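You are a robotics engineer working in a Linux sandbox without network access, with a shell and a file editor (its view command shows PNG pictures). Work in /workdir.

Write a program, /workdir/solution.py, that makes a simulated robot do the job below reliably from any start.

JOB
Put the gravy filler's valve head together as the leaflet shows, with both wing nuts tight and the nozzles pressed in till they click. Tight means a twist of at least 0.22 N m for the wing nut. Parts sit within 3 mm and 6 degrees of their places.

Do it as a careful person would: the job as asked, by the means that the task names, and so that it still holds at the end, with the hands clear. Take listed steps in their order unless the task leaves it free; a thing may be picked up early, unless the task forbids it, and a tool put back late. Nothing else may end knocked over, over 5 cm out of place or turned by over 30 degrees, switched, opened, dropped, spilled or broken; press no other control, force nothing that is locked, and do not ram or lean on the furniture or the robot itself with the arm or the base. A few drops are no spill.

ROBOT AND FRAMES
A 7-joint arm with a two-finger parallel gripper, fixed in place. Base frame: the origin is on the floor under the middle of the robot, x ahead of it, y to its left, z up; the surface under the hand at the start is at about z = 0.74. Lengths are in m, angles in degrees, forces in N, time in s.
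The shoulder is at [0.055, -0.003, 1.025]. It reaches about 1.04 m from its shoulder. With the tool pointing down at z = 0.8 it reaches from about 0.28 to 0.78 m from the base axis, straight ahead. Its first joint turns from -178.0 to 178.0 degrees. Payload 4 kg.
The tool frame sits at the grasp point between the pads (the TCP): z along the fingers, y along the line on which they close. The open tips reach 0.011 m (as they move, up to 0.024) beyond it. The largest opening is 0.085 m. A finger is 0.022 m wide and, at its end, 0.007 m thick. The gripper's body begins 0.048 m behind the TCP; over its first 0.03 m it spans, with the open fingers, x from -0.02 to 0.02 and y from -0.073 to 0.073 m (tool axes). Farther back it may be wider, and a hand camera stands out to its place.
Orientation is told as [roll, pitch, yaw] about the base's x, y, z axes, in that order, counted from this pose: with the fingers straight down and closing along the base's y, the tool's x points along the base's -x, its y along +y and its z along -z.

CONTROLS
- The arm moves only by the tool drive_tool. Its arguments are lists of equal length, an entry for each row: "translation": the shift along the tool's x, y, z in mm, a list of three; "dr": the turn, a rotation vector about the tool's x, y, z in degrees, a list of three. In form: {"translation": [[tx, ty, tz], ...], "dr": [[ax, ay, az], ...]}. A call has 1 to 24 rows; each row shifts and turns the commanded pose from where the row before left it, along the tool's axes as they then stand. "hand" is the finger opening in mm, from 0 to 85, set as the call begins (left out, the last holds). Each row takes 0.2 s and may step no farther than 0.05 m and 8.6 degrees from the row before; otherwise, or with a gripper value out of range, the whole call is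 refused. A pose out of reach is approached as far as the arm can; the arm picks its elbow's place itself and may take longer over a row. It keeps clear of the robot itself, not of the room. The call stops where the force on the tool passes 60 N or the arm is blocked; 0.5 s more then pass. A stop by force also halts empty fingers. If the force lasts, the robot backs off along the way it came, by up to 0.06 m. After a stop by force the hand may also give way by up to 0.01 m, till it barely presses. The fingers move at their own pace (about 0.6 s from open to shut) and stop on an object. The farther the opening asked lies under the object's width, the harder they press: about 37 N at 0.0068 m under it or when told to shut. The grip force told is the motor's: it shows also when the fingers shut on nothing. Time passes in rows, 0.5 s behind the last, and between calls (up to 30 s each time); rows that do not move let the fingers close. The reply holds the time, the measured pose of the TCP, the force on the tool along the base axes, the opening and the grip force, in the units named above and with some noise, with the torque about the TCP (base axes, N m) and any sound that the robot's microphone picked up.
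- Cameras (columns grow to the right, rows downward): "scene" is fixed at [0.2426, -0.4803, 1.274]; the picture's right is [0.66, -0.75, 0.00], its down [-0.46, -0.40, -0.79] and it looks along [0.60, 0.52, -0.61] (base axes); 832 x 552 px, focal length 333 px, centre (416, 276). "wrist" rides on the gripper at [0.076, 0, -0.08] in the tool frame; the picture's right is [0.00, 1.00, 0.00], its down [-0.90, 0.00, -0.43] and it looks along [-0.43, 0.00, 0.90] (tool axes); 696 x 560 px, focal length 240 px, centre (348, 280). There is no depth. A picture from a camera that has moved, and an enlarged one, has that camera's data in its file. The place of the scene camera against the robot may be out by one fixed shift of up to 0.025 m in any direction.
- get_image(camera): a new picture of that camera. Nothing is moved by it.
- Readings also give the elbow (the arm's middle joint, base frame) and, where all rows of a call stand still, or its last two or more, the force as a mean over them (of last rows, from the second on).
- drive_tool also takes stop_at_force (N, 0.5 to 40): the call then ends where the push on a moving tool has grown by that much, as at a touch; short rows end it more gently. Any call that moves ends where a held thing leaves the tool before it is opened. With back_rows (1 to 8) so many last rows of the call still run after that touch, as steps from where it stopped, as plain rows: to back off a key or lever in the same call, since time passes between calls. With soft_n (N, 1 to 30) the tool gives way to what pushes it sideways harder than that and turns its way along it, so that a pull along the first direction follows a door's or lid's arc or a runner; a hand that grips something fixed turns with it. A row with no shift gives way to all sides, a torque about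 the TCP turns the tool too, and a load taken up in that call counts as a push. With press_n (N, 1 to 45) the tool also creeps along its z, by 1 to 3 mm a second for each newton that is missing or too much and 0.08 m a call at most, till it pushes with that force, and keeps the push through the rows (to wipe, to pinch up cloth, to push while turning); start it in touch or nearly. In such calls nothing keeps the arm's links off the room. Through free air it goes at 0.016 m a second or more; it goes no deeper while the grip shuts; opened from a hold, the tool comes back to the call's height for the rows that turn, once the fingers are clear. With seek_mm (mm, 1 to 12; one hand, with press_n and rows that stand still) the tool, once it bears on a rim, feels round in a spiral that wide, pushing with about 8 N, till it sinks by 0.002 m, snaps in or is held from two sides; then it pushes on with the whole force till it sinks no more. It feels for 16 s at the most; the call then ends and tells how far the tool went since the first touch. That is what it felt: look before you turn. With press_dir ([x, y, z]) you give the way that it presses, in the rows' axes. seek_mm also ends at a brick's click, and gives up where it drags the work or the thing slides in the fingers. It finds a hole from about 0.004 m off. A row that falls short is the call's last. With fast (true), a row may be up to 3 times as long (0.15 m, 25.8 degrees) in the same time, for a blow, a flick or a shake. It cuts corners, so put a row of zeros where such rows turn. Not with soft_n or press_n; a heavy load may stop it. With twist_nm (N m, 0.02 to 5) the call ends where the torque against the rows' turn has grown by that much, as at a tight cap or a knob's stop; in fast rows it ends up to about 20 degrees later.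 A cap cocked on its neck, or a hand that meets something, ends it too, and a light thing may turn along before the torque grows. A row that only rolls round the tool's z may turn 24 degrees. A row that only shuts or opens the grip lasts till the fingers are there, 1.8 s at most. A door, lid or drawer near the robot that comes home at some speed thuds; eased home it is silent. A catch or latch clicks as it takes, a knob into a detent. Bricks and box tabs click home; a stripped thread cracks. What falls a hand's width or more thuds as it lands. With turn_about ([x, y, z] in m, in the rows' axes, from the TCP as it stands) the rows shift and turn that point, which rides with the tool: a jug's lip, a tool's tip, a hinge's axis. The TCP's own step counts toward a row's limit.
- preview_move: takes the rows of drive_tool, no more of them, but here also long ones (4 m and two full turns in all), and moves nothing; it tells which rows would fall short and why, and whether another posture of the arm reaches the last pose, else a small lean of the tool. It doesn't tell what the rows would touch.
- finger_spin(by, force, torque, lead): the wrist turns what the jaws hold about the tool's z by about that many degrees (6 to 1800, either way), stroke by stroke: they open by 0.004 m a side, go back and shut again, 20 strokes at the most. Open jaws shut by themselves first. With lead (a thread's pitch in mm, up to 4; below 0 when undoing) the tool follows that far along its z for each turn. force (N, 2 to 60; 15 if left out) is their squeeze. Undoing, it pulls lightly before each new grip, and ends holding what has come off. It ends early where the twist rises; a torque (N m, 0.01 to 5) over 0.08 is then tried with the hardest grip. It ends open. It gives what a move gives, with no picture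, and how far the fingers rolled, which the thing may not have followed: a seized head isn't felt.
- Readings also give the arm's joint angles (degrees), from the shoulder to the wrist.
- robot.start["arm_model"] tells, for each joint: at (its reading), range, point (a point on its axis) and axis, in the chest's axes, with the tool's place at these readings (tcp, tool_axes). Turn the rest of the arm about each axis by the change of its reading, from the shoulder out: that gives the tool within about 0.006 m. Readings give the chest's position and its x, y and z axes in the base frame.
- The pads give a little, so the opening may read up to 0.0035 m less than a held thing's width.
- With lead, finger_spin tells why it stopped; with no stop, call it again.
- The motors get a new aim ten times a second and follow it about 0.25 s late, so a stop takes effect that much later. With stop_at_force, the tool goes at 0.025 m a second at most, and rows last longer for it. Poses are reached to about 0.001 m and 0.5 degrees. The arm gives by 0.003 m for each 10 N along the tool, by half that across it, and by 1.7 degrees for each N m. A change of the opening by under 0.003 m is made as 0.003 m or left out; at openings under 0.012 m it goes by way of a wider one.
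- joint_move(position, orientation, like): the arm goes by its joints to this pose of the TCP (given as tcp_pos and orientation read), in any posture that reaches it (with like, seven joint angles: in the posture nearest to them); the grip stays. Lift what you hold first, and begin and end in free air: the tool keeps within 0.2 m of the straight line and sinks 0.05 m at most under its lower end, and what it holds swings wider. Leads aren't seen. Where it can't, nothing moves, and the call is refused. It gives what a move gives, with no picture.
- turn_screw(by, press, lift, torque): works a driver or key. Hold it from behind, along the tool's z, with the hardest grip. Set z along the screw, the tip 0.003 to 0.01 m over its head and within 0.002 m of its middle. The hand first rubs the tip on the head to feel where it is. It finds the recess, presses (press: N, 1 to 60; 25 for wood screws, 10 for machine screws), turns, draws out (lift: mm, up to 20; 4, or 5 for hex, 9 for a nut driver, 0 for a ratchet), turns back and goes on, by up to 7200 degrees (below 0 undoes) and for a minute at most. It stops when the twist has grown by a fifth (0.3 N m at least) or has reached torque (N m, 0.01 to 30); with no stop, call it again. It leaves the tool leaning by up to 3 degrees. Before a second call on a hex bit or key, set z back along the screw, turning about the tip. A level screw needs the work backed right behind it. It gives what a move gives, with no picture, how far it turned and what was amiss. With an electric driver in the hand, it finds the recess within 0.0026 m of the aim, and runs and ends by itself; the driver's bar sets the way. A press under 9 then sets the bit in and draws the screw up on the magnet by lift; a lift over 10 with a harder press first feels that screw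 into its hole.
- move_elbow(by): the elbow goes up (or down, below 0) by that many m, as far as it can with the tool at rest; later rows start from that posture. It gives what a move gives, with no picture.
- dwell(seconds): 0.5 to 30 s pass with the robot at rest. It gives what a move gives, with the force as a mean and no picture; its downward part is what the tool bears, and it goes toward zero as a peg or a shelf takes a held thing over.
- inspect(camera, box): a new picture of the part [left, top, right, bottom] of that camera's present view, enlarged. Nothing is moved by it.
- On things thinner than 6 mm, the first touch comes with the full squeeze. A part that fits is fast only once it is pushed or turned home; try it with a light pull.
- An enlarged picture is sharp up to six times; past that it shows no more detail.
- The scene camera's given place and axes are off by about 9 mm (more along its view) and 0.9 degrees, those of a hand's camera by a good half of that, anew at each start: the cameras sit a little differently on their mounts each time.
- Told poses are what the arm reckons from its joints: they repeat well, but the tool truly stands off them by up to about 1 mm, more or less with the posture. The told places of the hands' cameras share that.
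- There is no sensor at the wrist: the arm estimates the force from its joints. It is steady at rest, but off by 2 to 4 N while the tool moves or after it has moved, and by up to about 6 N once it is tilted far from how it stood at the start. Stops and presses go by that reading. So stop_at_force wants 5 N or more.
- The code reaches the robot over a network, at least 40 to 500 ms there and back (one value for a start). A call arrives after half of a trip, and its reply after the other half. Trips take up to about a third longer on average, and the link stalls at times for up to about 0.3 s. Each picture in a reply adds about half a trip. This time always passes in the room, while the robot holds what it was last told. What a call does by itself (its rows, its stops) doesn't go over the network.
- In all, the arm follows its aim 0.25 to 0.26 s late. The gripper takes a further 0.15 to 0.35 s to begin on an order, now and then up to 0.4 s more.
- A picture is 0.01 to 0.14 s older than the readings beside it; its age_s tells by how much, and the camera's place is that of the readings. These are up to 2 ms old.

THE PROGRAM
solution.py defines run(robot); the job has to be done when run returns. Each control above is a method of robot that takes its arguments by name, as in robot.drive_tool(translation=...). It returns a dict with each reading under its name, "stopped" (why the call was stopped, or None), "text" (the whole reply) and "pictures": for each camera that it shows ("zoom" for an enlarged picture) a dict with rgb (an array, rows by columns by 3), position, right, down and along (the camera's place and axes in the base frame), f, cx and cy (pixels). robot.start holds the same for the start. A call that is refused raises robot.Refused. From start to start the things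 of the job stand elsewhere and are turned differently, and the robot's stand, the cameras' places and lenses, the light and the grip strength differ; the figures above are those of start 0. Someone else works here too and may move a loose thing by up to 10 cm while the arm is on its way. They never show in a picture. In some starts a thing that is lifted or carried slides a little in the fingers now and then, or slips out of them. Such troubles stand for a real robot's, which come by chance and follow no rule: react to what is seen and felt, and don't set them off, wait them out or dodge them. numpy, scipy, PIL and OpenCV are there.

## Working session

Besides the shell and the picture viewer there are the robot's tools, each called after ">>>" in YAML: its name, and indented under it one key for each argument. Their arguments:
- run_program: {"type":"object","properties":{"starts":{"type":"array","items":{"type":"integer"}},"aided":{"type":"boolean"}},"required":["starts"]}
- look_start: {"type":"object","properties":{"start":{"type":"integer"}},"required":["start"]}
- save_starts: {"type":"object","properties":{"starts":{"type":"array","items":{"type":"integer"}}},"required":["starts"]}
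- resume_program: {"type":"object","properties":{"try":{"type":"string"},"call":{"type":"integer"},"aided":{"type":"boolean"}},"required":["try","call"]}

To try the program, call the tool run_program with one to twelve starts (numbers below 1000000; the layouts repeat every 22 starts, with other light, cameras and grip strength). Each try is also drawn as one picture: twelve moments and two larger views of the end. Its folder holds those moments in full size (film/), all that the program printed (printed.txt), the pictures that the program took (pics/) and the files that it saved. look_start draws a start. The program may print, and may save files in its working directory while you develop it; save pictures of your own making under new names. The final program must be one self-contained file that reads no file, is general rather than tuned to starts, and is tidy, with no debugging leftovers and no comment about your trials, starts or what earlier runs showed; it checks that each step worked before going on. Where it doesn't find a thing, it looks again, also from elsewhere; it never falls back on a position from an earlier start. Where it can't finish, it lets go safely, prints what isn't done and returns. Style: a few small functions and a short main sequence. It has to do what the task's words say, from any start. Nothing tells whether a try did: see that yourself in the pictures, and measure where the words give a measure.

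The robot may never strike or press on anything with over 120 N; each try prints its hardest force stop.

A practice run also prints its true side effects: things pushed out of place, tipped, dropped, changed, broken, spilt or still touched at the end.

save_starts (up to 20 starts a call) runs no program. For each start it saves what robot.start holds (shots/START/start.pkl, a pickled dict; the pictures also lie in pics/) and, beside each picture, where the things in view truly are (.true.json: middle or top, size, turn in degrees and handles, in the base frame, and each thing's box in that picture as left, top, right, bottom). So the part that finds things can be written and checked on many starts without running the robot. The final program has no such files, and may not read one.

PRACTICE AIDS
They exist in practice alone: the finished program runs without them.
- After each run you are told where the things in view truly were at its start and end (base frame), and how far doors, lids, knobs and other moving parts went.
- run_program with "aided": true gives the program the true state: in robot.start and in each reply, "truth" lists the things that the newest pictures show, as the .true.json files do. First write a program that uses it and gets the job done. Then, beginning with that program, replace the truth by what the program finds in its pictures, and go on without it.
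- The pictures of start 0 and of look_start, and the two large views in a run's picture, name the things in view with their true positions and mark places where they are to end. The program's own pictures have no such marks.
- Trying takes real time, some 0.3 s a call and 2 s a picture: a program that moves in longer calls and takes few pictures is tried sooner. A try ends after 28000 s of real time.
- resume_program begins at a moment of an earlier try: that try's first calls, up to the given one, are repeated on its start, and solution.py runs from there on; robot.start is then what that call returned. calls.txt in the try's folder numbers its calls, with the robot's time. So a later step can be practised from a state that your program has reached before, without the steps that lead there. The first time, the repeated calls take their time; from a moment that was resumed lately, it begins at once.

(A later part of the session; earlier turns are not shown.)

View /workdir/pics/m1.png

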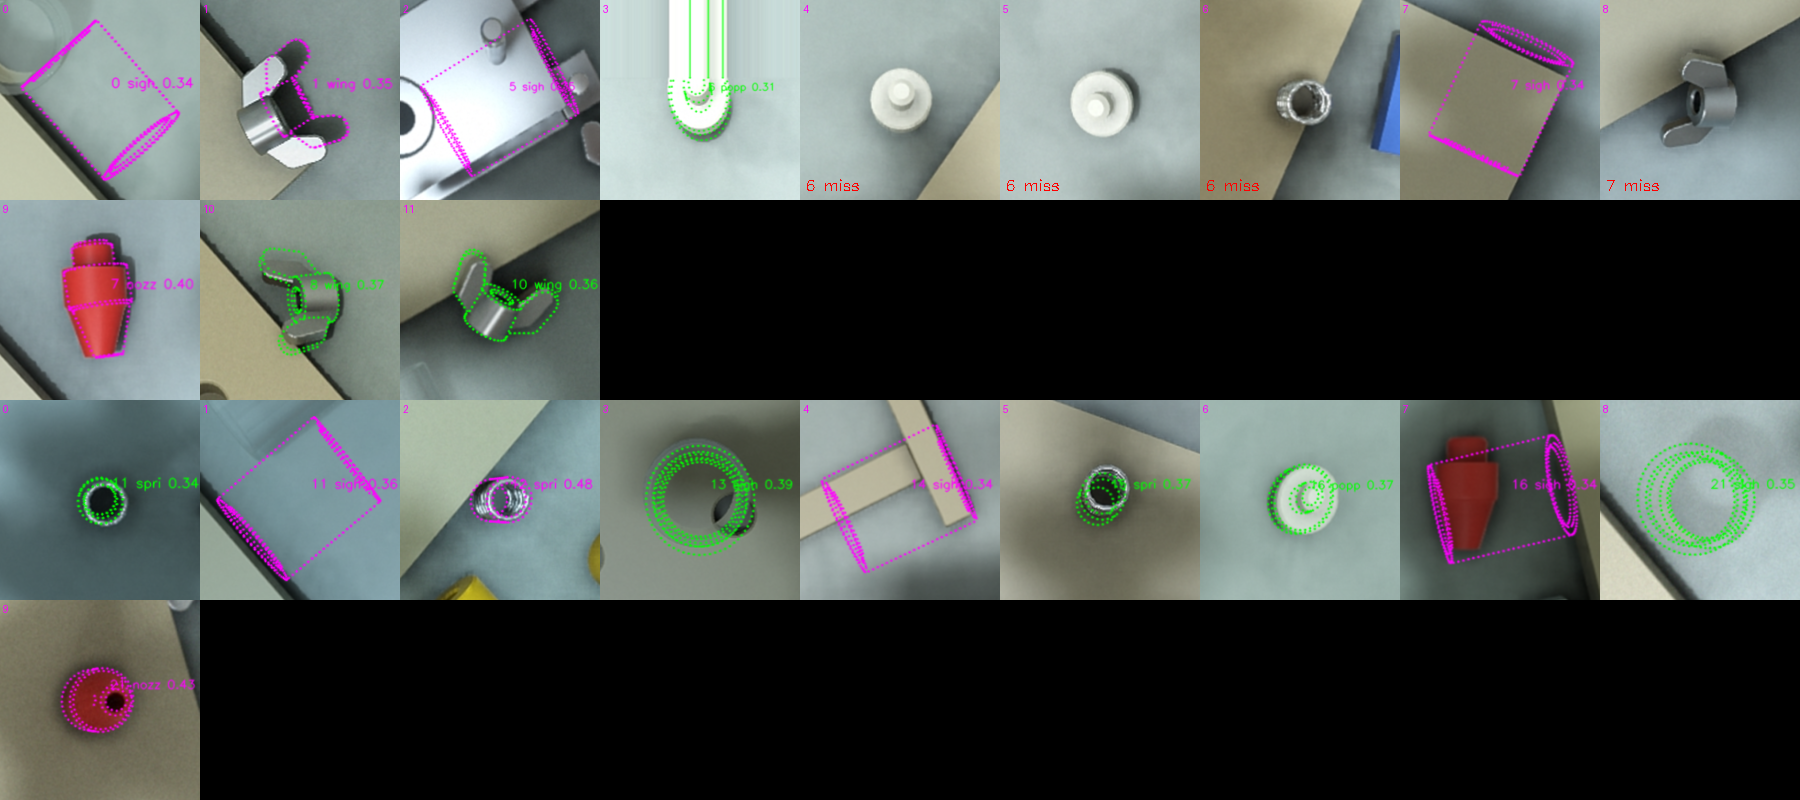

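```bash
cd /workdir && ls -la . src dev && wc -l src/* dev/*.py && cat src/10_geometry.py src/20_shapes.py src/25_parts.py
```

```text
.:
total 36
drwxr-xr-x  8 agent agent 4096 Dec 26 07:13 .
drwxr-xr-x 22 root  root  4096 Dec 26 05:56 ..
drwxr-xr-x  3 agent agent 4096 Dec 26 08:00 dev
drwxr-xr-x  2 agent agent 4096 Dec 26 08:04 pics
drwxr-xr-x 39 agent agent 4096 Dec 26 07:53 runs
drwxr-xr-x 28 agent agent 4096 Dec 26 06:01 shots
-rw-r--r--  1 agent agent 1698 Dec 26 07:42 solution.py
drwxr-xr-x  2 agent agent 4096 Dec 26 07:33 src
drwxr-xr-x  3 agent agent 4096 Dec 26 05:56 start0

dev:
total 136
drwxr-xr-x 3 agent agent  4096 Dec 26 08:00 .
drwxr-xr-x 8 agent agent  4096 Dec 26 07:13 ..
drwxr-xr-x 2 agent agent  4096 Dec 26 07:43 __pycache__
-rw-r--r-- 1 agent agent  2804 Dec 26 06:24 ba0.py
-rw-r--r-- 1 agent agent  2127 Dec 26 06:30 ba1.py
-rw-r--r-- 1 agent agent  3455 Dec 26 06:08 base.py
-rw-r--r-- 1 agent agent 22416 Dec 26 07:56 furn.pkl
-rw-r--r-- 1 agent agent   854 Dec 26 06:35 lay.py
-rw-r--r-- 1 agent agent  1072 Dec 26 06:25 meas.py
-rw-r--r-- 1 agent agent  1242 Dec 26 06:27 meas2.py
-rw-r--r-- 1 agent agent  3036 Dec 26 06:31 meas3.py
-rw-r--r-- 1 agent agent  1550 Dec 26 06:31 meas4.py
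-rw-r--r-- 1 agent agent  1033 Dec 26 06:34 meas5.py
-rw-r--r-- 1 agent agent  2100 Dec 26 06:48 mech0.py
-rw-r--r-- 1 agent agent  1659 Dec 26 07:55 mkfurn.py
-rw-r--r-- 1 agent agent   725 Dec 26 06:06 mont.py
-rw-r--r-- 1 agent agent  1302 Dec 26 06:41 rec.py
-rw-r--r-- 1 agent agent   478 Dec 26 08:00 scanall.sh
-rw-r--r-- 1 agent agent   743 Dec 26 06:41 t_body.py
-rw-r--r-- 1 agent agent   828 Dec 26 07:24 t_cal.py
-rw-r--r-- 1 agent agent   896 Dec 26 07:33 t_clut.py
-rw-r--r-- 1 agent agent  1984 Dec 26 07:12 t_design.py
-rw-r--r-- 1 agent agent   817 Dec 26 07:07 t_find.py
-rw-r--r-- 1 agent agent  1738 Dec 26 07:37 t_furn.py
-rw-r--r-- 1 agent agent   714 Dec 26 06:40 t_ik.py
-rw-r--r-- 1 agent agent  1077 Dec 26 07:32 t_leaf.py
-rw-r--r-- 1 agent agent  1711 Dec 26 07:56 t_scan.py
-rw-r--r-- 1 agent agent  1092 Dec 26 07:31 t_top.py
-rw-r--r-- 1 agent agent  2681 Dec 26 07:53 util.py

src:
total 60
drwxr-xr-x 2 agent agent 4096 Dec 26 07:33 .
drwxr-xr-x 8 agent agent 4096 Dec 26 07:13 ..
-rw-r--r-- 1 agent agent 2545 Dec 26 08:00 10_geometry.py
-rw-r--r-- 1 agent agent 6423 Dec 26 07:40 20_shapes.py
-rw-r--r-- 1 agent agent 2058 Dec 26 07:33 25_parts.py
-rw-r--r-- 1 agent agent 5714 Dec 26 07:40 30_vision.py
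-rw-r--r-- 1 agent agent 2843 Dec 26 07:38 35_search.py
-rw-r--r-- 1 agent agent 7084 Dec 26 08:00 40_things.py
-rw-r--r-- 1 agent agent 4619 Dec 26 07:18 50_arm.py
-rw-r--r-- 1 agent agent 3535 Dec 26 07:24 52_hand.py
-rw-r--r-- 1 agent agent 3760 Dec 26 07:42 60_bench.py
   84 src/10_geometry.py
  143 src/20_shapes.py
   30 src/25_parts.py
  114 src/30_vision.py
   47 src/35_search.py
  160 src/40_things.py
  103 src/50_arm.py
   74 src/52_hand.py
   73 src/60_bench.py
   49 dev/ba0.py
   36 dev/ba1.py
   65 dev/base.py
   14 dev/lay.py
   19 dev/meas.py
   22 dev/meas2.py
   46 dev/meas3.py
   24 dev/meas4.py
   20 dev/meas5.py
   38 dev/mech0.py
   24 dev/mkfurn.py
   14 dev/mont.py
   16 dev/rec.py
   12 dev/t_body.py
   17 dev/t_cal.py
   15 dev/t_clut.py
   24 dev/t_design.py
   16 dev/t_find.py
   26 dev/t_furn.py
   15 dev/t_ik.py
   18 dev/t_leaf.py
   28 dev/t_scan.py
   20 dev/t_top.py
   50 dev/util.py
 1456 total
import functools
import itertools
import operator
from dataclasses import dataclass

import cv2
import numpy as np
from scipy import fft, ndimage
from scipy.optimize import least_squares
from scipy.spatial.transform import Rotation

X, Y, Z = np.eye(3)


# ---------------------------------------------------------------- geometry

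def unit(v):
    return v / np.maximum(np.linalg.norm(v, axis=-1, keepdims=True), 1e-9)


def turn(axis, degrees):
    """Rotation matrix about an axis; an array of angles gives a stack of them."""
    return Rotation.from_rotvec(np.multiply.outer(np.radians(degrees), axis)).as_matrix()


def pose(R=np.eye(3), p=(0, 0, 0)):
    """4x4 pose from a rotation and a position; stacks of either give a stack."""
    R, p = np.asarray(R, float), np.asarray(p, float)
    T = np.zeros(np.broadcast_shapes(R.shape[:-2], p.shape[:-1]) + (4, 4))
    T[..., :3, :3], T[..., :3, 3], T[..., 3, 3] = R, p, 1
    return T


def apply(T, points):
    points = np.asarray(points, float)
    return points @ np.swapaxes(T[..., :3, :3], -1, -2) + (T[..., None, :3, 3] if T.ndim > 2 else T[:3, 3])


def shifted(T, by):
    return pose(p=by) @ T


def raised(T, by):
    return shifted(T, by * Z)


def angle(a, b):
    return np.degrees(np.arccos(np.clip(np.sum(unit(a) * unit(b), -1), -1, 1)))


def heading(v):
    return np.degrees(np.arctan2(v[..., 1], v[..., 0]))


def polar(radius, degrees, z=0.0):
    return turn(Z, degrees) @ (radius * X) + z * Z


def gap(a, b):
    """Distance between the origins of two poses."""
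    return np.linalg.norm(a[..., :3, 3] - b[..., :3, 3], axis=-1)


def apart(A, B):
    """How far two poses differ: mm, with a degree counted as one."""
    return gap(A, B) + np.degrees(np.linalg.norm(A[..., :3, :3] - B[..., :3, :3], axis=(-1, -2))) / 2 ** 0.5


def blend(A, B, share):
    """The pose, or poses, this share of the way from A to B."""
    rotation = np.multiply.outer(share, Rotation.from_matrix(A[:3, :3].T @ B[:3, :3]).as_rotvec())
    return pose(A[:3, :3] @ Rotation.from_rotvec(rotation).as_matrix(),
                A[:3, 3] + np.multiply.outer(share, B[:3, 3] - A[:3, 3]))


def between(A, B, stride=45.0, swing=8.0):
    """Poses on the straight way from A to B, in steps of at most `stride` mm and `swing` degrees."""
    degrees = np.degrees(Rotation.from_matrix(A[:3, :3].T @ B[:3, :3]).magnitude())
    n = int(np.ceil(max(gap(A, B) / stride, degrees / swing, 1)))
    return list(blend(A, B, np.arange(1, n + 1) / n))


inv = np.linalg.inv
first = operator.itemgetter(0)


# ---------------------------------------------------------------- shapes

SPACING = 2.0   # between samples along an edge


def along_edge(a, b):
    """Evenly spaced points on a straight edge, and its direction at each."""
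    a, b = np.asarray(a, float), np.asarray(b, float)
    n = max(1, round(np.linalg.norm(b - a) / SPACING))
    return a + np.outer((np.arange(n) + 0.5) / n, b - a), np.tile(unit(b - a), (n, 1))


def ring(radius, z, x=0.0):
    t = np.linspace(0, 2 * np.pi, max(12, round(2 * np.pi * radius / SPACING)), endpoint=False)
    return np.c_[x + radius * np.cos(t), radius * np.sin(t), z + 0 * t], np.c_[-np.sin(t), np.cos(t), 0 * t]


def polygon(corners):
    return [along_edge(a, b) for a, b in zip(corners, np.roll(corners, -1, axis=0))]


class Lathe:
    """A turned solid about an upright axis at x; its profiles are (radius, z), bottom to top."""

    def __init__(self, outside, bore=(), x=0.0):
        self.outside, self.bore, self.x = np.array(outside, float), np.array(bore, float), x
        self.edges = [ring(r, z, x) for r, z in [*outside, *bore]]

    def holds(self, P, skin=0.15):
        r, z = np.hypot(P[..., 0] - self.x, P[..., 1]), P[..., 2]
        radius, height = self.outside.T
        inside = (z > height[0] + skin) & (z < height[-1] - skin) & (r < np.interp(z, height, radius) - skin)
        if len(self.bore):
            inside &= r > np.interp(z, self.bore[:, 1], self.bore[:, 0]) + skin
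        return inside

    def limbs(self, eyes):
        """The side outlines as each eye sees them: points, directions and whether they exist."""
        eyes = eyes - self.x * X
        far, facing = np.hypot(eyes[:, :1], eyes[:, 1:2]) + 1e-6, np.arctan2(eyes[:, 1:2], eyes[:, :1])
        for (r0, z0), (r1, z1) in zip(self.outside, self.outside[1:]):
            if z1 - z0 < SPACING:
                continue
            r, z = along_edge((r0, z0), (r1, z1))[0].T
            slope = (r1 - r0) / (z1 - z0)
            cosine = (r0 + slope * (eyes[:, 2:] - z0)) / far
            for side in (-1, 1):
                t = facing + side * np.arccos(np.clip(cosine, -1, 1)) + 0 * r
                yield (np.stack([self.x + r * np.cos(t), r * np.sin(t), z + 0 * t], -1),
                       unit(np.stack([slope * np.cos(t), slope * np.sin(t), 1 + 0 * t], -1)),
                       np.abs(cosine + 0 * r) < 1)


class Slab:
    """A convex (x, z) outline, given anticlockwise, from -half to half in y."""

    def __init__(self, outline, half):
        self.outline, self.half = np.array(outline, float), half
        self.edges = [e for y in (-half, half) for e in polygon(np.insert(self.outline, 1, y, axis=1))]

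    def holds(self, P, skin=0.15):
        inside = np.abs(P[..., 1]) < self.half - skin
        for a, (dx, dz) in zip(self.outline, unit(np.roll(self.outline, -1, axis=0) - self.outline)):
            inside &= dx * (P[..., 2] - a[1]) - dz * (P[..., 0] - a[0]) > skin
        return inside

    def limbs(self, eyes):
        return ()


class Block:
    """A box, from its ranges along x, y and z."""

    def __init__(self, x, y, z):
        self.low, self.high = np.sort([x, y, z], axis=1).T
        self.edges = [e for h in z for e in polygon([(x[i], y[j], h) for i, j in ((0, 0), (1, 0), (1, 1), (0, 1))])]

    def holds(self, P, skin=0.15):
        return ((P > self.low + skin) & (P < self.high - skin)).all(-1)

    def limbs(self, eyes):
        return ()


def skin_points(solid, spacing):
    """Points all over a solid's surface."""
    corners = np.concatenate([points for points, _ in solid.edges])
    axes = [np.linspace(a, b, 2 + int((b - a) / spacing)) for a, b in zip(corners.min(0), corners.max(0))]
    grid = np.stack(np.meshgrid(*axes), -1)
    inside = solid.holds(grid, -0.3)
    return np.float32(grid[inside & ~ndimage.binary_erosion(inside)])


class Shape:
    """Solids less hollows, with further edges marked; `clear` is how much of a hidden edge shows through."""

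    def __init__(self, solids=(), hollows=(), marks=(), clear=0.0):
        self.solids, self.hollows, self.clear = solids, hollows, clear
        edges = [e for solid in (*solids, *hollows) for e in solid.edges] + list(marks)
        self.points, self.directions = (np.concatenate(part) for part in zip(*edges))
        self.radius = np.linalg.norm(self.points, axis=1).max()

    def cloud(self):
        return np.concatenate([skin_points(solid, 1.0 if self.radius < 50 else 1.6) for solid in self.solids])

    def holds(self, P, skin=0.15):
        inside = np.zeros(P.shape[:-1], bool)
        for solid in self.solids:
            inside |= solid.holds(P, skin)
        for hollow in self.hollows:
            inside &= ~hollow.holds(P, -skin)
        return inside

    def outline(self, poses, eye):
        """For a stack of poses: the edge points, their directions and how well the eye sees each."""
        eyes = apply(inv(poses), eye[None])[:, 0]
        shape = (len(poses),) + self.points.shape
        sets = [(np.broadcast_to(self.points, shape), np.broadcast_to(self.directions, shape), np.ones(shape[:2], bool))]
        sets += [limb for solid in self.solids for limb in solid.limbs(eyes)]
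        P, D, real = (np.concatenate(part, axis=1) for part in zip(*sets))
        ray = unit(eyes[:, None] - P)
        steps = np.float32([0.7, 1.7, 3.5, 6.5, 11, 17, 25])[:, None, None, None]
        hidden = self.holds(np.float32(P) + steps * np.float32(ray)).any(axis=0)
        shows = real * np.where(hidden, self.clear, 1.0) * np.linalg.norm(np.cross(D, ray), axis=-1)
        side = unit(np.cross(eyes, [0.6, 0.7, 0.4]))
        across = ray @ np.stack([side, np.cross(eyes, side) / np.linalg.norm(eyes, axis=1)[:, None]], -1)
        shows /= np.maximum(crowding(across * np.linalg.norm(eyes, axis=1)[:, None, None] / SPACING, shows), 1)
        return apply(poses, P), D @ np.swapaxes(poses[:, :3, :3], 1, 2), shows


def crowding(xy, weights):
    """For stacks of points, the sum of the weights in the unit square that each lies in."""
    keys = np.floor(xy) @ (1, 1e4) + 1e8 * np.arange(len(xy))[:, None]
    square = np.unique(keys.ravel(), return_inverse=True)[1]
    return np.bincount(square, weights.ravel())[square].reshape(weights.shape)


def mirrored(half):
    """A profile that is the same at both ends, from its upper half."""
    return [(r, -z) for r, z in reversed(half)] + half


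# ---------------------------------------------------------------- the valve head

POCKETS, STUDS = (-56.0, 0.0, 56.0), (-106.0, 106.0)   # along the body
WING = [(9, -9.7), (18.7, -4.5), (21, 7.5), (20.3, 10.7), (17.3, 12.3), (14, 12), (11.8, 10), (8.3, 2)]

BODY = Shape([Block((-122, 122), (-32, 32), (4, 40)), *(Lathe([(4, 40), (4, 112.4), (3, 113.4)], x=x) for x in STUDS)],
             [Lathe([(15.35, 30), (15.35, 38.8), (16.8, 40)], x=x) for x in POCKETS],
             [ring(7.26, 30.2, x) for x in POCKETS])
SEAT = Shape([Lathe(mirrored([(15, 10.2), (14.4, 11)]), mirrored([(5.3, 9.7), (6.5, 11)]))])
POPPET = Shape([Lathe(mirrored([(12, 4.1), (11, 5), (5, 5), (5, 17), (3, 19)]))])
SPRING = Shape([Lathe(mirrored([(8.6, 12.4)]), mirrored([(6.4, 12.4)]))])
TUBE = Shape([Lathe(mirrored([(20, 24.5)]), mirrored([(15.7, 23.3), (16.9, 24.5)]))], clear=0.4)
COVER = Shape([Block((-122, 122), (-24, 24), (-6, 6))],
              [Lathe(mirrored([(r, 5), (r + 1, 6)]), x=x) for r, xs in ((8, POCKETS), (4.6, STUDS)) for x in xs])
NUT = Shape([Lathe([(9.5, -12.5), (9, 1.5)], [(5.4, -12.5), (4.2, -11.3), (4.2, 0.7), (5, 1.5)]),
             Slab(WING, 2.4), Slab([(-x, z) for x, z in reversed(WING)], 2.4)])
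NOZZLE = Shape([Lathe([(6.6, -22), (8, -20.5), (8, -12), (12.5, -12), (12.5, 2), (11.4, 3), (5.75, 22)],
                      [(4, -22), (4, 22)])])

# What else stands on the bench. The body's flange, feet and port only count as obstacles.
MOUNTING = Shape([Block((-122, 122), (-40, 40), (0, 4)), Block((-12, 12), (32, 47), (0, 33)),
                  Block((-17, 17), (47, 50), (0, 38)),
                  *(Block((122 * i, 145 * i), (15 * j, 38 * j), (0, 6)) for i in (-1, 1) for j in (-1, 1))])
BOARDS = [Shape([Block((-110, 110), (-115, 115), (0, 18))], [Lathe([(r, 0), (r, 18)], x=x) for x in (-68, 0, 68)])
          for r in (6, 9)]
REST = Shape([Block((-85, -73), (-30, 30), (0, 12)), Block((73, 85), (-30, 30), (0, 12)),
              Block((-73, 73), (-7.5, 7.5), (0, 4))])
LEAFLET = Shape([Block((-210, 210), (0, 300), (-3, 0))])
```

```bash
cd /workdir && cat src/30_vision.py src/35_search.py src/40_things.py
```

```text
# ---------------------------------------------------------------- pictures

class View:
    """A picture, with its camera's true pose: the told pose times the mount's error."""

    def __init__(self, picture, error=np.eye(4)):
        axes = np.column_stack([picture[k] for k in ("right", "down", "along")])
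        self.told = pose(Rotation.from_matrix(axes).as_matrix(), 1000 * np.asarray(picture["position"]))
        self.camera = self.told @ error
        self.f, self.centre = picture["f"], np.array([picture["cx"], picture["cy"]]) - 0.5
        self.rgb = np.asarray(picture["rgb"], np.uint8)
        self.log = np.log(np.float32(self.rgb) + 20)
        self.free = np.zeros(self.rgb.shape[:2], np.float32)
        self.free[3:-3, 3:-3] = 1
        self.slopes = {}

    @property
    def eye(self):
        return self.camera[:3, 3]

    def project(self, P):
        q = (P - self.eye) @ self.camera[:3, :3]
        return self.centre + self.f * q[..., :2] / np.maximum(q[..., 2:], 1.0)

    def scale(self, P):
        """Pixels per mm at these points."""
        return self.f / np.maximum((P - self.eye) @ self.camera[:3, 2], 1.0)

    def sees(self, P):
        return sample(self.free, self.project(P)) > 0.99

    def soft(self, blur):
        return cv2.GaussianBlur(self.log, (0, 0), blur)

    def gradient(self, blur):
        """Colour slopes along the picture's two axes, and how large the grain makes them."""
        if blur not in self.slopes:
            gx, gy = sharp_slopes(self.soft(blur), round(4 * blur))
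            self.slopes[blur] = gx, gy, np.percentile(np.sqrt((gx ** 2 + gy ** 2).sum(2))[::4, ::4], 40) + 0.001
        return self.slopes[blur]


def sharp_slopes(image, stride):
    """An image's slopes along its two axes, less the broad ones that soft shadows make."""
    slopes = [cv2.Sobel(image, -1, *order, scale=1 / 8) for order in ((1, 0), (0, 1))]
    broad = [cv2.medianBlur(g[stride // 2::stride, stride // 2::stride], 5) for g in slopes]
    return [g - cv2.resize(b, g.shape[1::-1]) for g, b in zip(slopes, broad)]


def sample(image, uv):
    uv = np.float32(np.clip(uv, -9, 9999))
    flat = uv.reshape(-1, uv.shape[-2] if uv.ndim > 2 else 1, 2)
    return cv2.remap(image, flat, None, cv2.INTER_LINEAR).reshape(uv.shape[:-1] + image.shape[2:])


def match_edges(view, shape, T, reach):
    """Pair the model's edge points with the picture's edges up to `reach` off.

    Gives the points, the way in which each must move to cross its edge, how far, and two weights:
    how well the point should show, and how clear an edge was found."""
    P, D, shows = (a[0] for a in shape.outline(T[None], view.eye))
    P, D, shows = P[shows > 0.03], D[shows > 0.03], shows[shows > 0.03]
    across = unit(np.cross(D, P - view.eye))
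    uv = view.project(P)
    normal = unit(view.project(P + 0.1 * D) - uv) @ [[0, 1], [-1, 0]]
    rate = np.sum((view.project(P + 0.1 * across) - uv) * normal, 1) / 0.1
    reach = max(reach, 1.5 / np.median(np.abs(rate)))
    gx, gy, grain = view.gradient(1.0 if reach * np.median(np.abs(rate)) < 9 else 2.0)
    offsets = np.linspace(-reach, reach, 25)
    line = uv[:, None] + (rate[:, None] * offsets)[..., None] * normal[:, None]
    gx, gy, (nx, ny) = sample(gx, line), sample(gy, line), normal.T[:, :, None, None]
    strength = np.linalg.norm(gx * nx + gy * ny, axis=2) - np.linalg.norm(gy * nx - gx * ny, axis=2)
    before, here, after = strength[:, :-2], strength[:, 1:-1], strength[:, 2:]
    clear = np.where((here > before) & (here >= after) & (here > 0), here ** 2 / (here ** 2 + (2.5 * grain) ** 2), 0)
    best = np.arange(len(P)), np.argmax(clear * np.abs(here) ** 0.3 * np.exp(-1.5 * (offsets[1:-1] / reach) ** 2), 1)
    finer = 0.5 * (before - after)[best] / np.minimum((before - 2 * here + after)[best], -1e-9)
    return P, across, offsets[1:-1][best[1]] + np.clip(finer, -1, 1) * reach / 12, shows, clear[best] * view.sees(P)


def motion(step, about):
    """The rigid motion for a small shift and rotation vector about a point."""
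    R = Rotation.from_rotvec(step[3:]).as_matrix()
    return pose(R, about - R @ about + step[:3])


def robust_step(J, misses, weights, spread, stiffness, strain):
    """Least-squares step that discounts outliers and is pulled toward -strain by `stiffness`."""
    step = np.zeros(J.shape[1])
    for _ in range(4):
        w = weights / (1 + ((misses - J @ step) / spread) ** 2)
        step = np.linalg.solve(J.T @ (w[:, None] * J) + stiffness, J.T @ (w * misses) - stiffness @ strain)
    return step


def refine(views, shape, T, reaches=(3, 2, 1.3, 0.9, 0.6, 0.6), firm=(0.01, 0.01, 0.01, 5, 5, 5), axes=np.eye(3)):
    """Fit a pose to the edges in the views; `firm` holds it back along and about `axes`."""
    frame = np.kron(np.eye(2), axes)
    stiffness, first = frame @ np.diag(firm) @ frame.T, T
    for reach in reaches:
        P, across, misses, shows, clear = map(np.concatenate, zip(*(match_edges(v, shape, T, reach) for v in views)))
        strain = np.r_[T[:3, 3] - first[:3, 3], Rotation.from_matrix(T[:3, :3] @ first[:3, :3].T).as_rotvec()]
        J = np.c_[across, np.cross(P - T[:3, 3], across)]
        T = motion(robust_step(J, misses, shows * clear, reach / 3, stiffness, strain), T[:3, 3]) @ T
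    return T


def agreement(view, shape, T, unseen=0.0):
    """The share of the model's edges that the picture shows; those out of sight count against it by `unseen`."""
    P, _, misses, shows, clear = match_edges(view, shape, T, 0.8)
    spread = max(0.35, 0.7 / view.scale(T[:3, 3]))
    found = np.sum(shows * clear * np.exp(-0.5 * (misses / spread) ** 2))
    return float(found / (np.sum(shows * np.where(view.sees(P), 1, unseen)) + 1e-6))


class EdgeMap:
    """A view's edges laid on a level plane, as complex numbers: clearness at twice the edge's angle."""

    def __init__(self, view, centre, half, cell):
        self.view, self.centre, self.cell, self.half = view, np.array(centre, float), cell, round(half / cell)
        steps = (np.arange(4 * self.half) - 2 * self.half - 0.5) * cell / 2
        uv = view.project(np.float32(self.centre + steps[:, None, None] * Y + steps[:, None] * X))
        blur = max(0.7, 0.3 * cell * view.scale(self.centre))
        self.flat = sample(view.soft(round(blur, 1)), uv)
        gx, gy = sharp_slopes(self.flat, 4)
        tensor, free = np.sum((gy - 1j * gx) ** 2, axis=2), sample(view.free, uv) > 0.99
        grain = np.percentile(np.abs(tensor[free]), 40) + 1.5e-6 if free.any() else 1.0
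        field = (free * tensor / (np.abs(tensor) + 12 * grain)).reshape(2 * self.half, 2, -1, 2).mean((1, 3))
        self.field = np.complex64(ndimage.gaussian_filter(field, 0.6))

    def cells(self, P):
        """Where the rays through these points meet the plane, as column + 1j * row."""
        eye = self.view.eye
        Q = (eye + (P - eye) * (self.centre[2] - eye[2]) / (P[..., 2:] - eye[2]) - self.centre) / self.cell
        return Q[..., 0] + 1j * Q[..., 1] + self.half * (1 + 1j)

    def search(self, shape, poses, reach):
        """Slide each pose level by up to `reach` to where its outline fits best; gives scores and poses."""
        P, D, shows = shape.outline(poses, self.view.eye)
        at = self.cells(P)
        way = self.cells(P + 0.01 * D) - at
        weights = shows * np.exp(2j * np.angle(way)) / shows.sum(1, keepdims=True)
        at = np.stack([np.rint(at.imag), np.rint(at.real)]).astype(int)
        n, low, high = round(reach / self.cell), at.min((1, 2)), at.max((1, 2))
        size = [fft.next_fast_len(s) for s in high - low + 2 * n + 1]
        rows, columns = (np.clip(np.arange(s) + a - n, 0, 2 * self.half - 1) for s, a in zip(size, low))
        spectrum = fft.fft2(self.field[rows[:, None], columns])
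        scores, shifts = np.zeros(len(poses)), np.zeros((len(poses), 3))
        for i in range(len(poses)):
            template = np.zeros(size, np.complex64)
            np.add.at(template, (at[0, i] - low[0], at[1, i] - low[1]), weights[i])
            fits = fft.ifft2(spectrum * fft.fft2(template).conj()).real[:2 * n + 1, :2 * n + 1]
            scores[i], shifts[i, 1::-1] = fits.max(), np.subtract(np.unravel_index(fits.argmax(), fits.shape), n)
        nearer = (self.view.eye[2] - poses[:, 2, 3:]) / (self.view.eye[2] - self.centre[2])
        return scores, shifted(poses, shifts * self.cell * nearer)


def spun(T, step, span=360):
    """The pose turned about the upright through its origin, in steps."""
    return pose(turn(Z, np.arange(0, span, step)) @ T[:3, :3], T[:3, 3])


# ---------------------------------------------------------------- telling the parts apart

PLAIN, YELLOW, RED, BLUE, GAUDY = range(5)


@dataclass(eq=False)
class Kind:
    """A kind of part: its colour, and the tilts about its x at which it rests or may lean."""
    name: str
    shape: Shape
    hue: int
    rests: tuple
    leans: tuple = ()
    round: bool = True
    reversible: bool = True
    texture: tuple = (0, 1)

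    @functools.cache
    def postures(self, tilt):
        """Its poses at this tilt on a level top at the origin, turned every way."""
        T = pose(turn(X, tilt))
        T = raised(T, -apply(T, self.shape.points)[:, 2].min())
        if tilt % 180 == 0:
            return T[None] if self.round else spun(T, 15, 180)
        return spun(T, 15, 180 if tilt == 90 and self.reversible else 360)


@dataclass(eq=False)
class Thing:
    shape: Shape
    T: np.ndarray
    kind: Kind = None
    score: float = 1.0

    @property
    def p(self):
        return self.T[:3, 3]


SEATS = Kind("valve seat", SEAT, YELLOW, (0, 45, 90), (22, 68))
POPPETS = Kind("poppet", POPPET, PLAIN, (0, 62, 90), (30,), texture=(0, 0.45))
SPRINGS = Kind("spring", SPRING, PLAIN, (0, 90), (30, 60), texture=(0.75, 1))
TUBES = Kind("sight tube", TUBE, PLAIN, (0, 90), (22, 45, 68), texture=(0, 0.2))
NUTS = Kind("wing nut", NUT, PLAIN, (0, 68, 90), (35, 115), round=False, reversible=False)
NOZZLES = Kind("nozzle", NOZZLE, RED, (0, 90), (30, 65, 110, 180), reversible=False)
SMALL_PARTS = SEATS, POPPETS, SPRINGS, TUBES, NUTS, NOZZLES


def hues(log):
    """The colour class of each pixel."""
    warm, green = log[..., 0] - log[..., 1], log[..., 1] - log[..., 2]
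    return np.select([(warm > 0.5) & (green < 0.3), (warm < 0.35) & (green > 0.42), green < -0.35, warm > 0.35],
                     [RED, YELLOW, BLUE, GAUDY], PLAIN)


class Relief:
    """The heights of the table and of these things over a 1 mm grid, with the things widened by `margin`."""

    def __init__(self, table, things, margin=1):
        points = np.concatenate([apply(thing.T, thing.shape.cloud) for thing in things])
        self.table = table
        self.corner = points[:, :2].min(0) - margin - 2
        self.map = np.full(np.int32(points[:, :2].max(0) + margin + 4 - self.corner), table, np.float32)
        np.maximum.at(self.map, self.cells(points), np.float32(points[:, 2]))
        self.map = cv2.dilate(self.map, cv2.getStructuringElement(cv2.MORPH_ELLIPSE, (2 * margin + 1,) * 2))

    def cells(self, P):
        return tuple(np.clip(P[..., i] - self.corner[i] + 0.5, 0, self.map.shape[i] - 1).astype(np.int32) for i in (0, 1))

    def height(self, P):
        return self.map[self.cells(P)]

    def levels(self, point, reach):
        """Which of the usual tops (table, boards, body, cover in its place) lie near a point."""
        near = point + reach * np.array(list(itertools.product((-1, 0, 1), (-1, 0, 1), (0,))))
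        tops = self.table + np.array([0, 18, 40, 101])
        return tops[(np.abs(self.height(near)[:, None] - tops) < 9).any(0)]

    def headroom(self, P):
        """How far the lowest of each set of points lies above the relief."""
        return (P[..., 2] - self.height(P)).min(-1)


def silhouette(view, shape, T, grow=0.0):
    """A mask of the pixels that a shape's solids cover."""
    mask = np.zeros(view.free.shape, np.uint8)
    for solid in shape.solids:
        hull = cv2.convexHull(np.int32(view.project(apply(T, np.concatenate([p for p, _ in solid.edges]))).round()))
        cv2.fillConvexPoly(mask, hull, 1)
        cv2.polylines(mask, [hull], True, 1, 1 + round(2 * grow * view.scale(T[:3, 3])))
    return mask > 0


def hide(views, things, grow=1.0):
    """Take what these things cover out of the views."""
    for view, thing in itertools.product(views, things):
        view.free[silhouette(view, thing.shape, thing.T, grow)] = 0


def hide_edges(views, things):
    """Take the edges of these things out of the views."""
    for view, thing in itertools.product(views, things):
        P, D, shows = (a[0] for a in thing.shape.outline(thing.T[None], view.eye))
        dashes = view.project(np.stack([P - SPACING / 2 * D, P + SPACING / 2 * D], 1)[shows > 0.03])
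        cv2.polylines(view.free, np.int32(dashes.round()), False, 0, round(2.2 * view.scale(thing.p)))


def likeness(views, kind, T):
    """How well the views show such a part at this pose, by its edges, its colour and its texture."""
    scores = []
    for view in views:
        inner = view.project(apply(T, 0.85 * kind.shape.cloud[::7]))
        colour = np.mean(hues(sample(view.log, inner)) == kind.hue)
        gx, gy, _ = view.gradient(1.0)
        busy = np.mean(np.hypot(sample(gx, inner), sample(gy, inner))[:, 1] * view.scale(T[:3, 3]) > 0.06)
        odd = abs(busy - np.clip(busy, *kind.texture))
        scores.append(agreement(view, kind.shape, T, 0.75) * min(1, colour / 0.6) * max(0, 1 - odd / 0.4))
    likeness.busy = busy
    return float(np.mean(scores)) * (1 + kind.shape.clear)


def guesses(view, ground, spot, leaning):
    """Likely kinds and poses of parts within 32 mm of a spot, on any of the tops that are there."""
    edges = EdgeMap(view, np.r_[spot[:2], ground.table + 20], 80, 1.25)
    if np.sum(np.abs(edges.field[32:-32, 32:-32]) > 0.3) < 40:
        return
    colours = np.bincount(hues(edges.flat[64:-64:2, 64:-64:2]).ravel(), minlength=5)
    for level, kind in itertools.product(ground.levels(spot, 38), SMALL_PARTS):
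        if colours[kind.hue] > 80:
            found = []
            for tilt in kind.rests + kind.leans * leaning:
                scores, poses = edges.search(kind.shape, shifted(kind.postures(tilt), np.r_[spot[:2], level]), 32)
                found.append((scores.max(), poses[scores.argmax()]))
            for score, T in found:
                if score > max(0.13, 0.7 * max(found, key=first)[0]) and level in ground.levels(T[:3, 3], 8):
                    yield kind, T


def scan(views, ground, spots):
    """The parts that the views show around these spots. With one view, they are taken to rest as usual."""
    stereo = len(views) > 1
    firm = (0.01, 0.01, 0.05, 5, 5, 5) if stereo else (0.01, 0.01, 30, 300, 300, 5)
    found, parts = [], []
    for view, spot in itertools.product(views, spots):
        for kind, T in guesses(view, ground, spot, stereo):
            if all(other.kind is not kind or apart(T, other.T) > 5 for other in found):
                T = refine(views, kind.shape, T, firm=firm)
                found.append(Thing(kind.shape, T, kind, likeness(views, kind, T)))
                found[-1].busy = likeness.busy
    taken = np.zeros(views[0].free.shape, bool)
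    for part in sorted(found, key=lambda part: -part.score):
        covers = silhouette(views[0], part.shape, part.T)
        cloud = apply(part.T, part.shape.cloud)
        sunk = np.mean(cloud[:, 2] < ground.height(cloud) - 3)
        if part.score > 0.2 and sunk < 0.25 and np.sum(covers & taken) < 0.35 * covers.sum():
            taken |= covers
            parts.append(part)
    return parts
```

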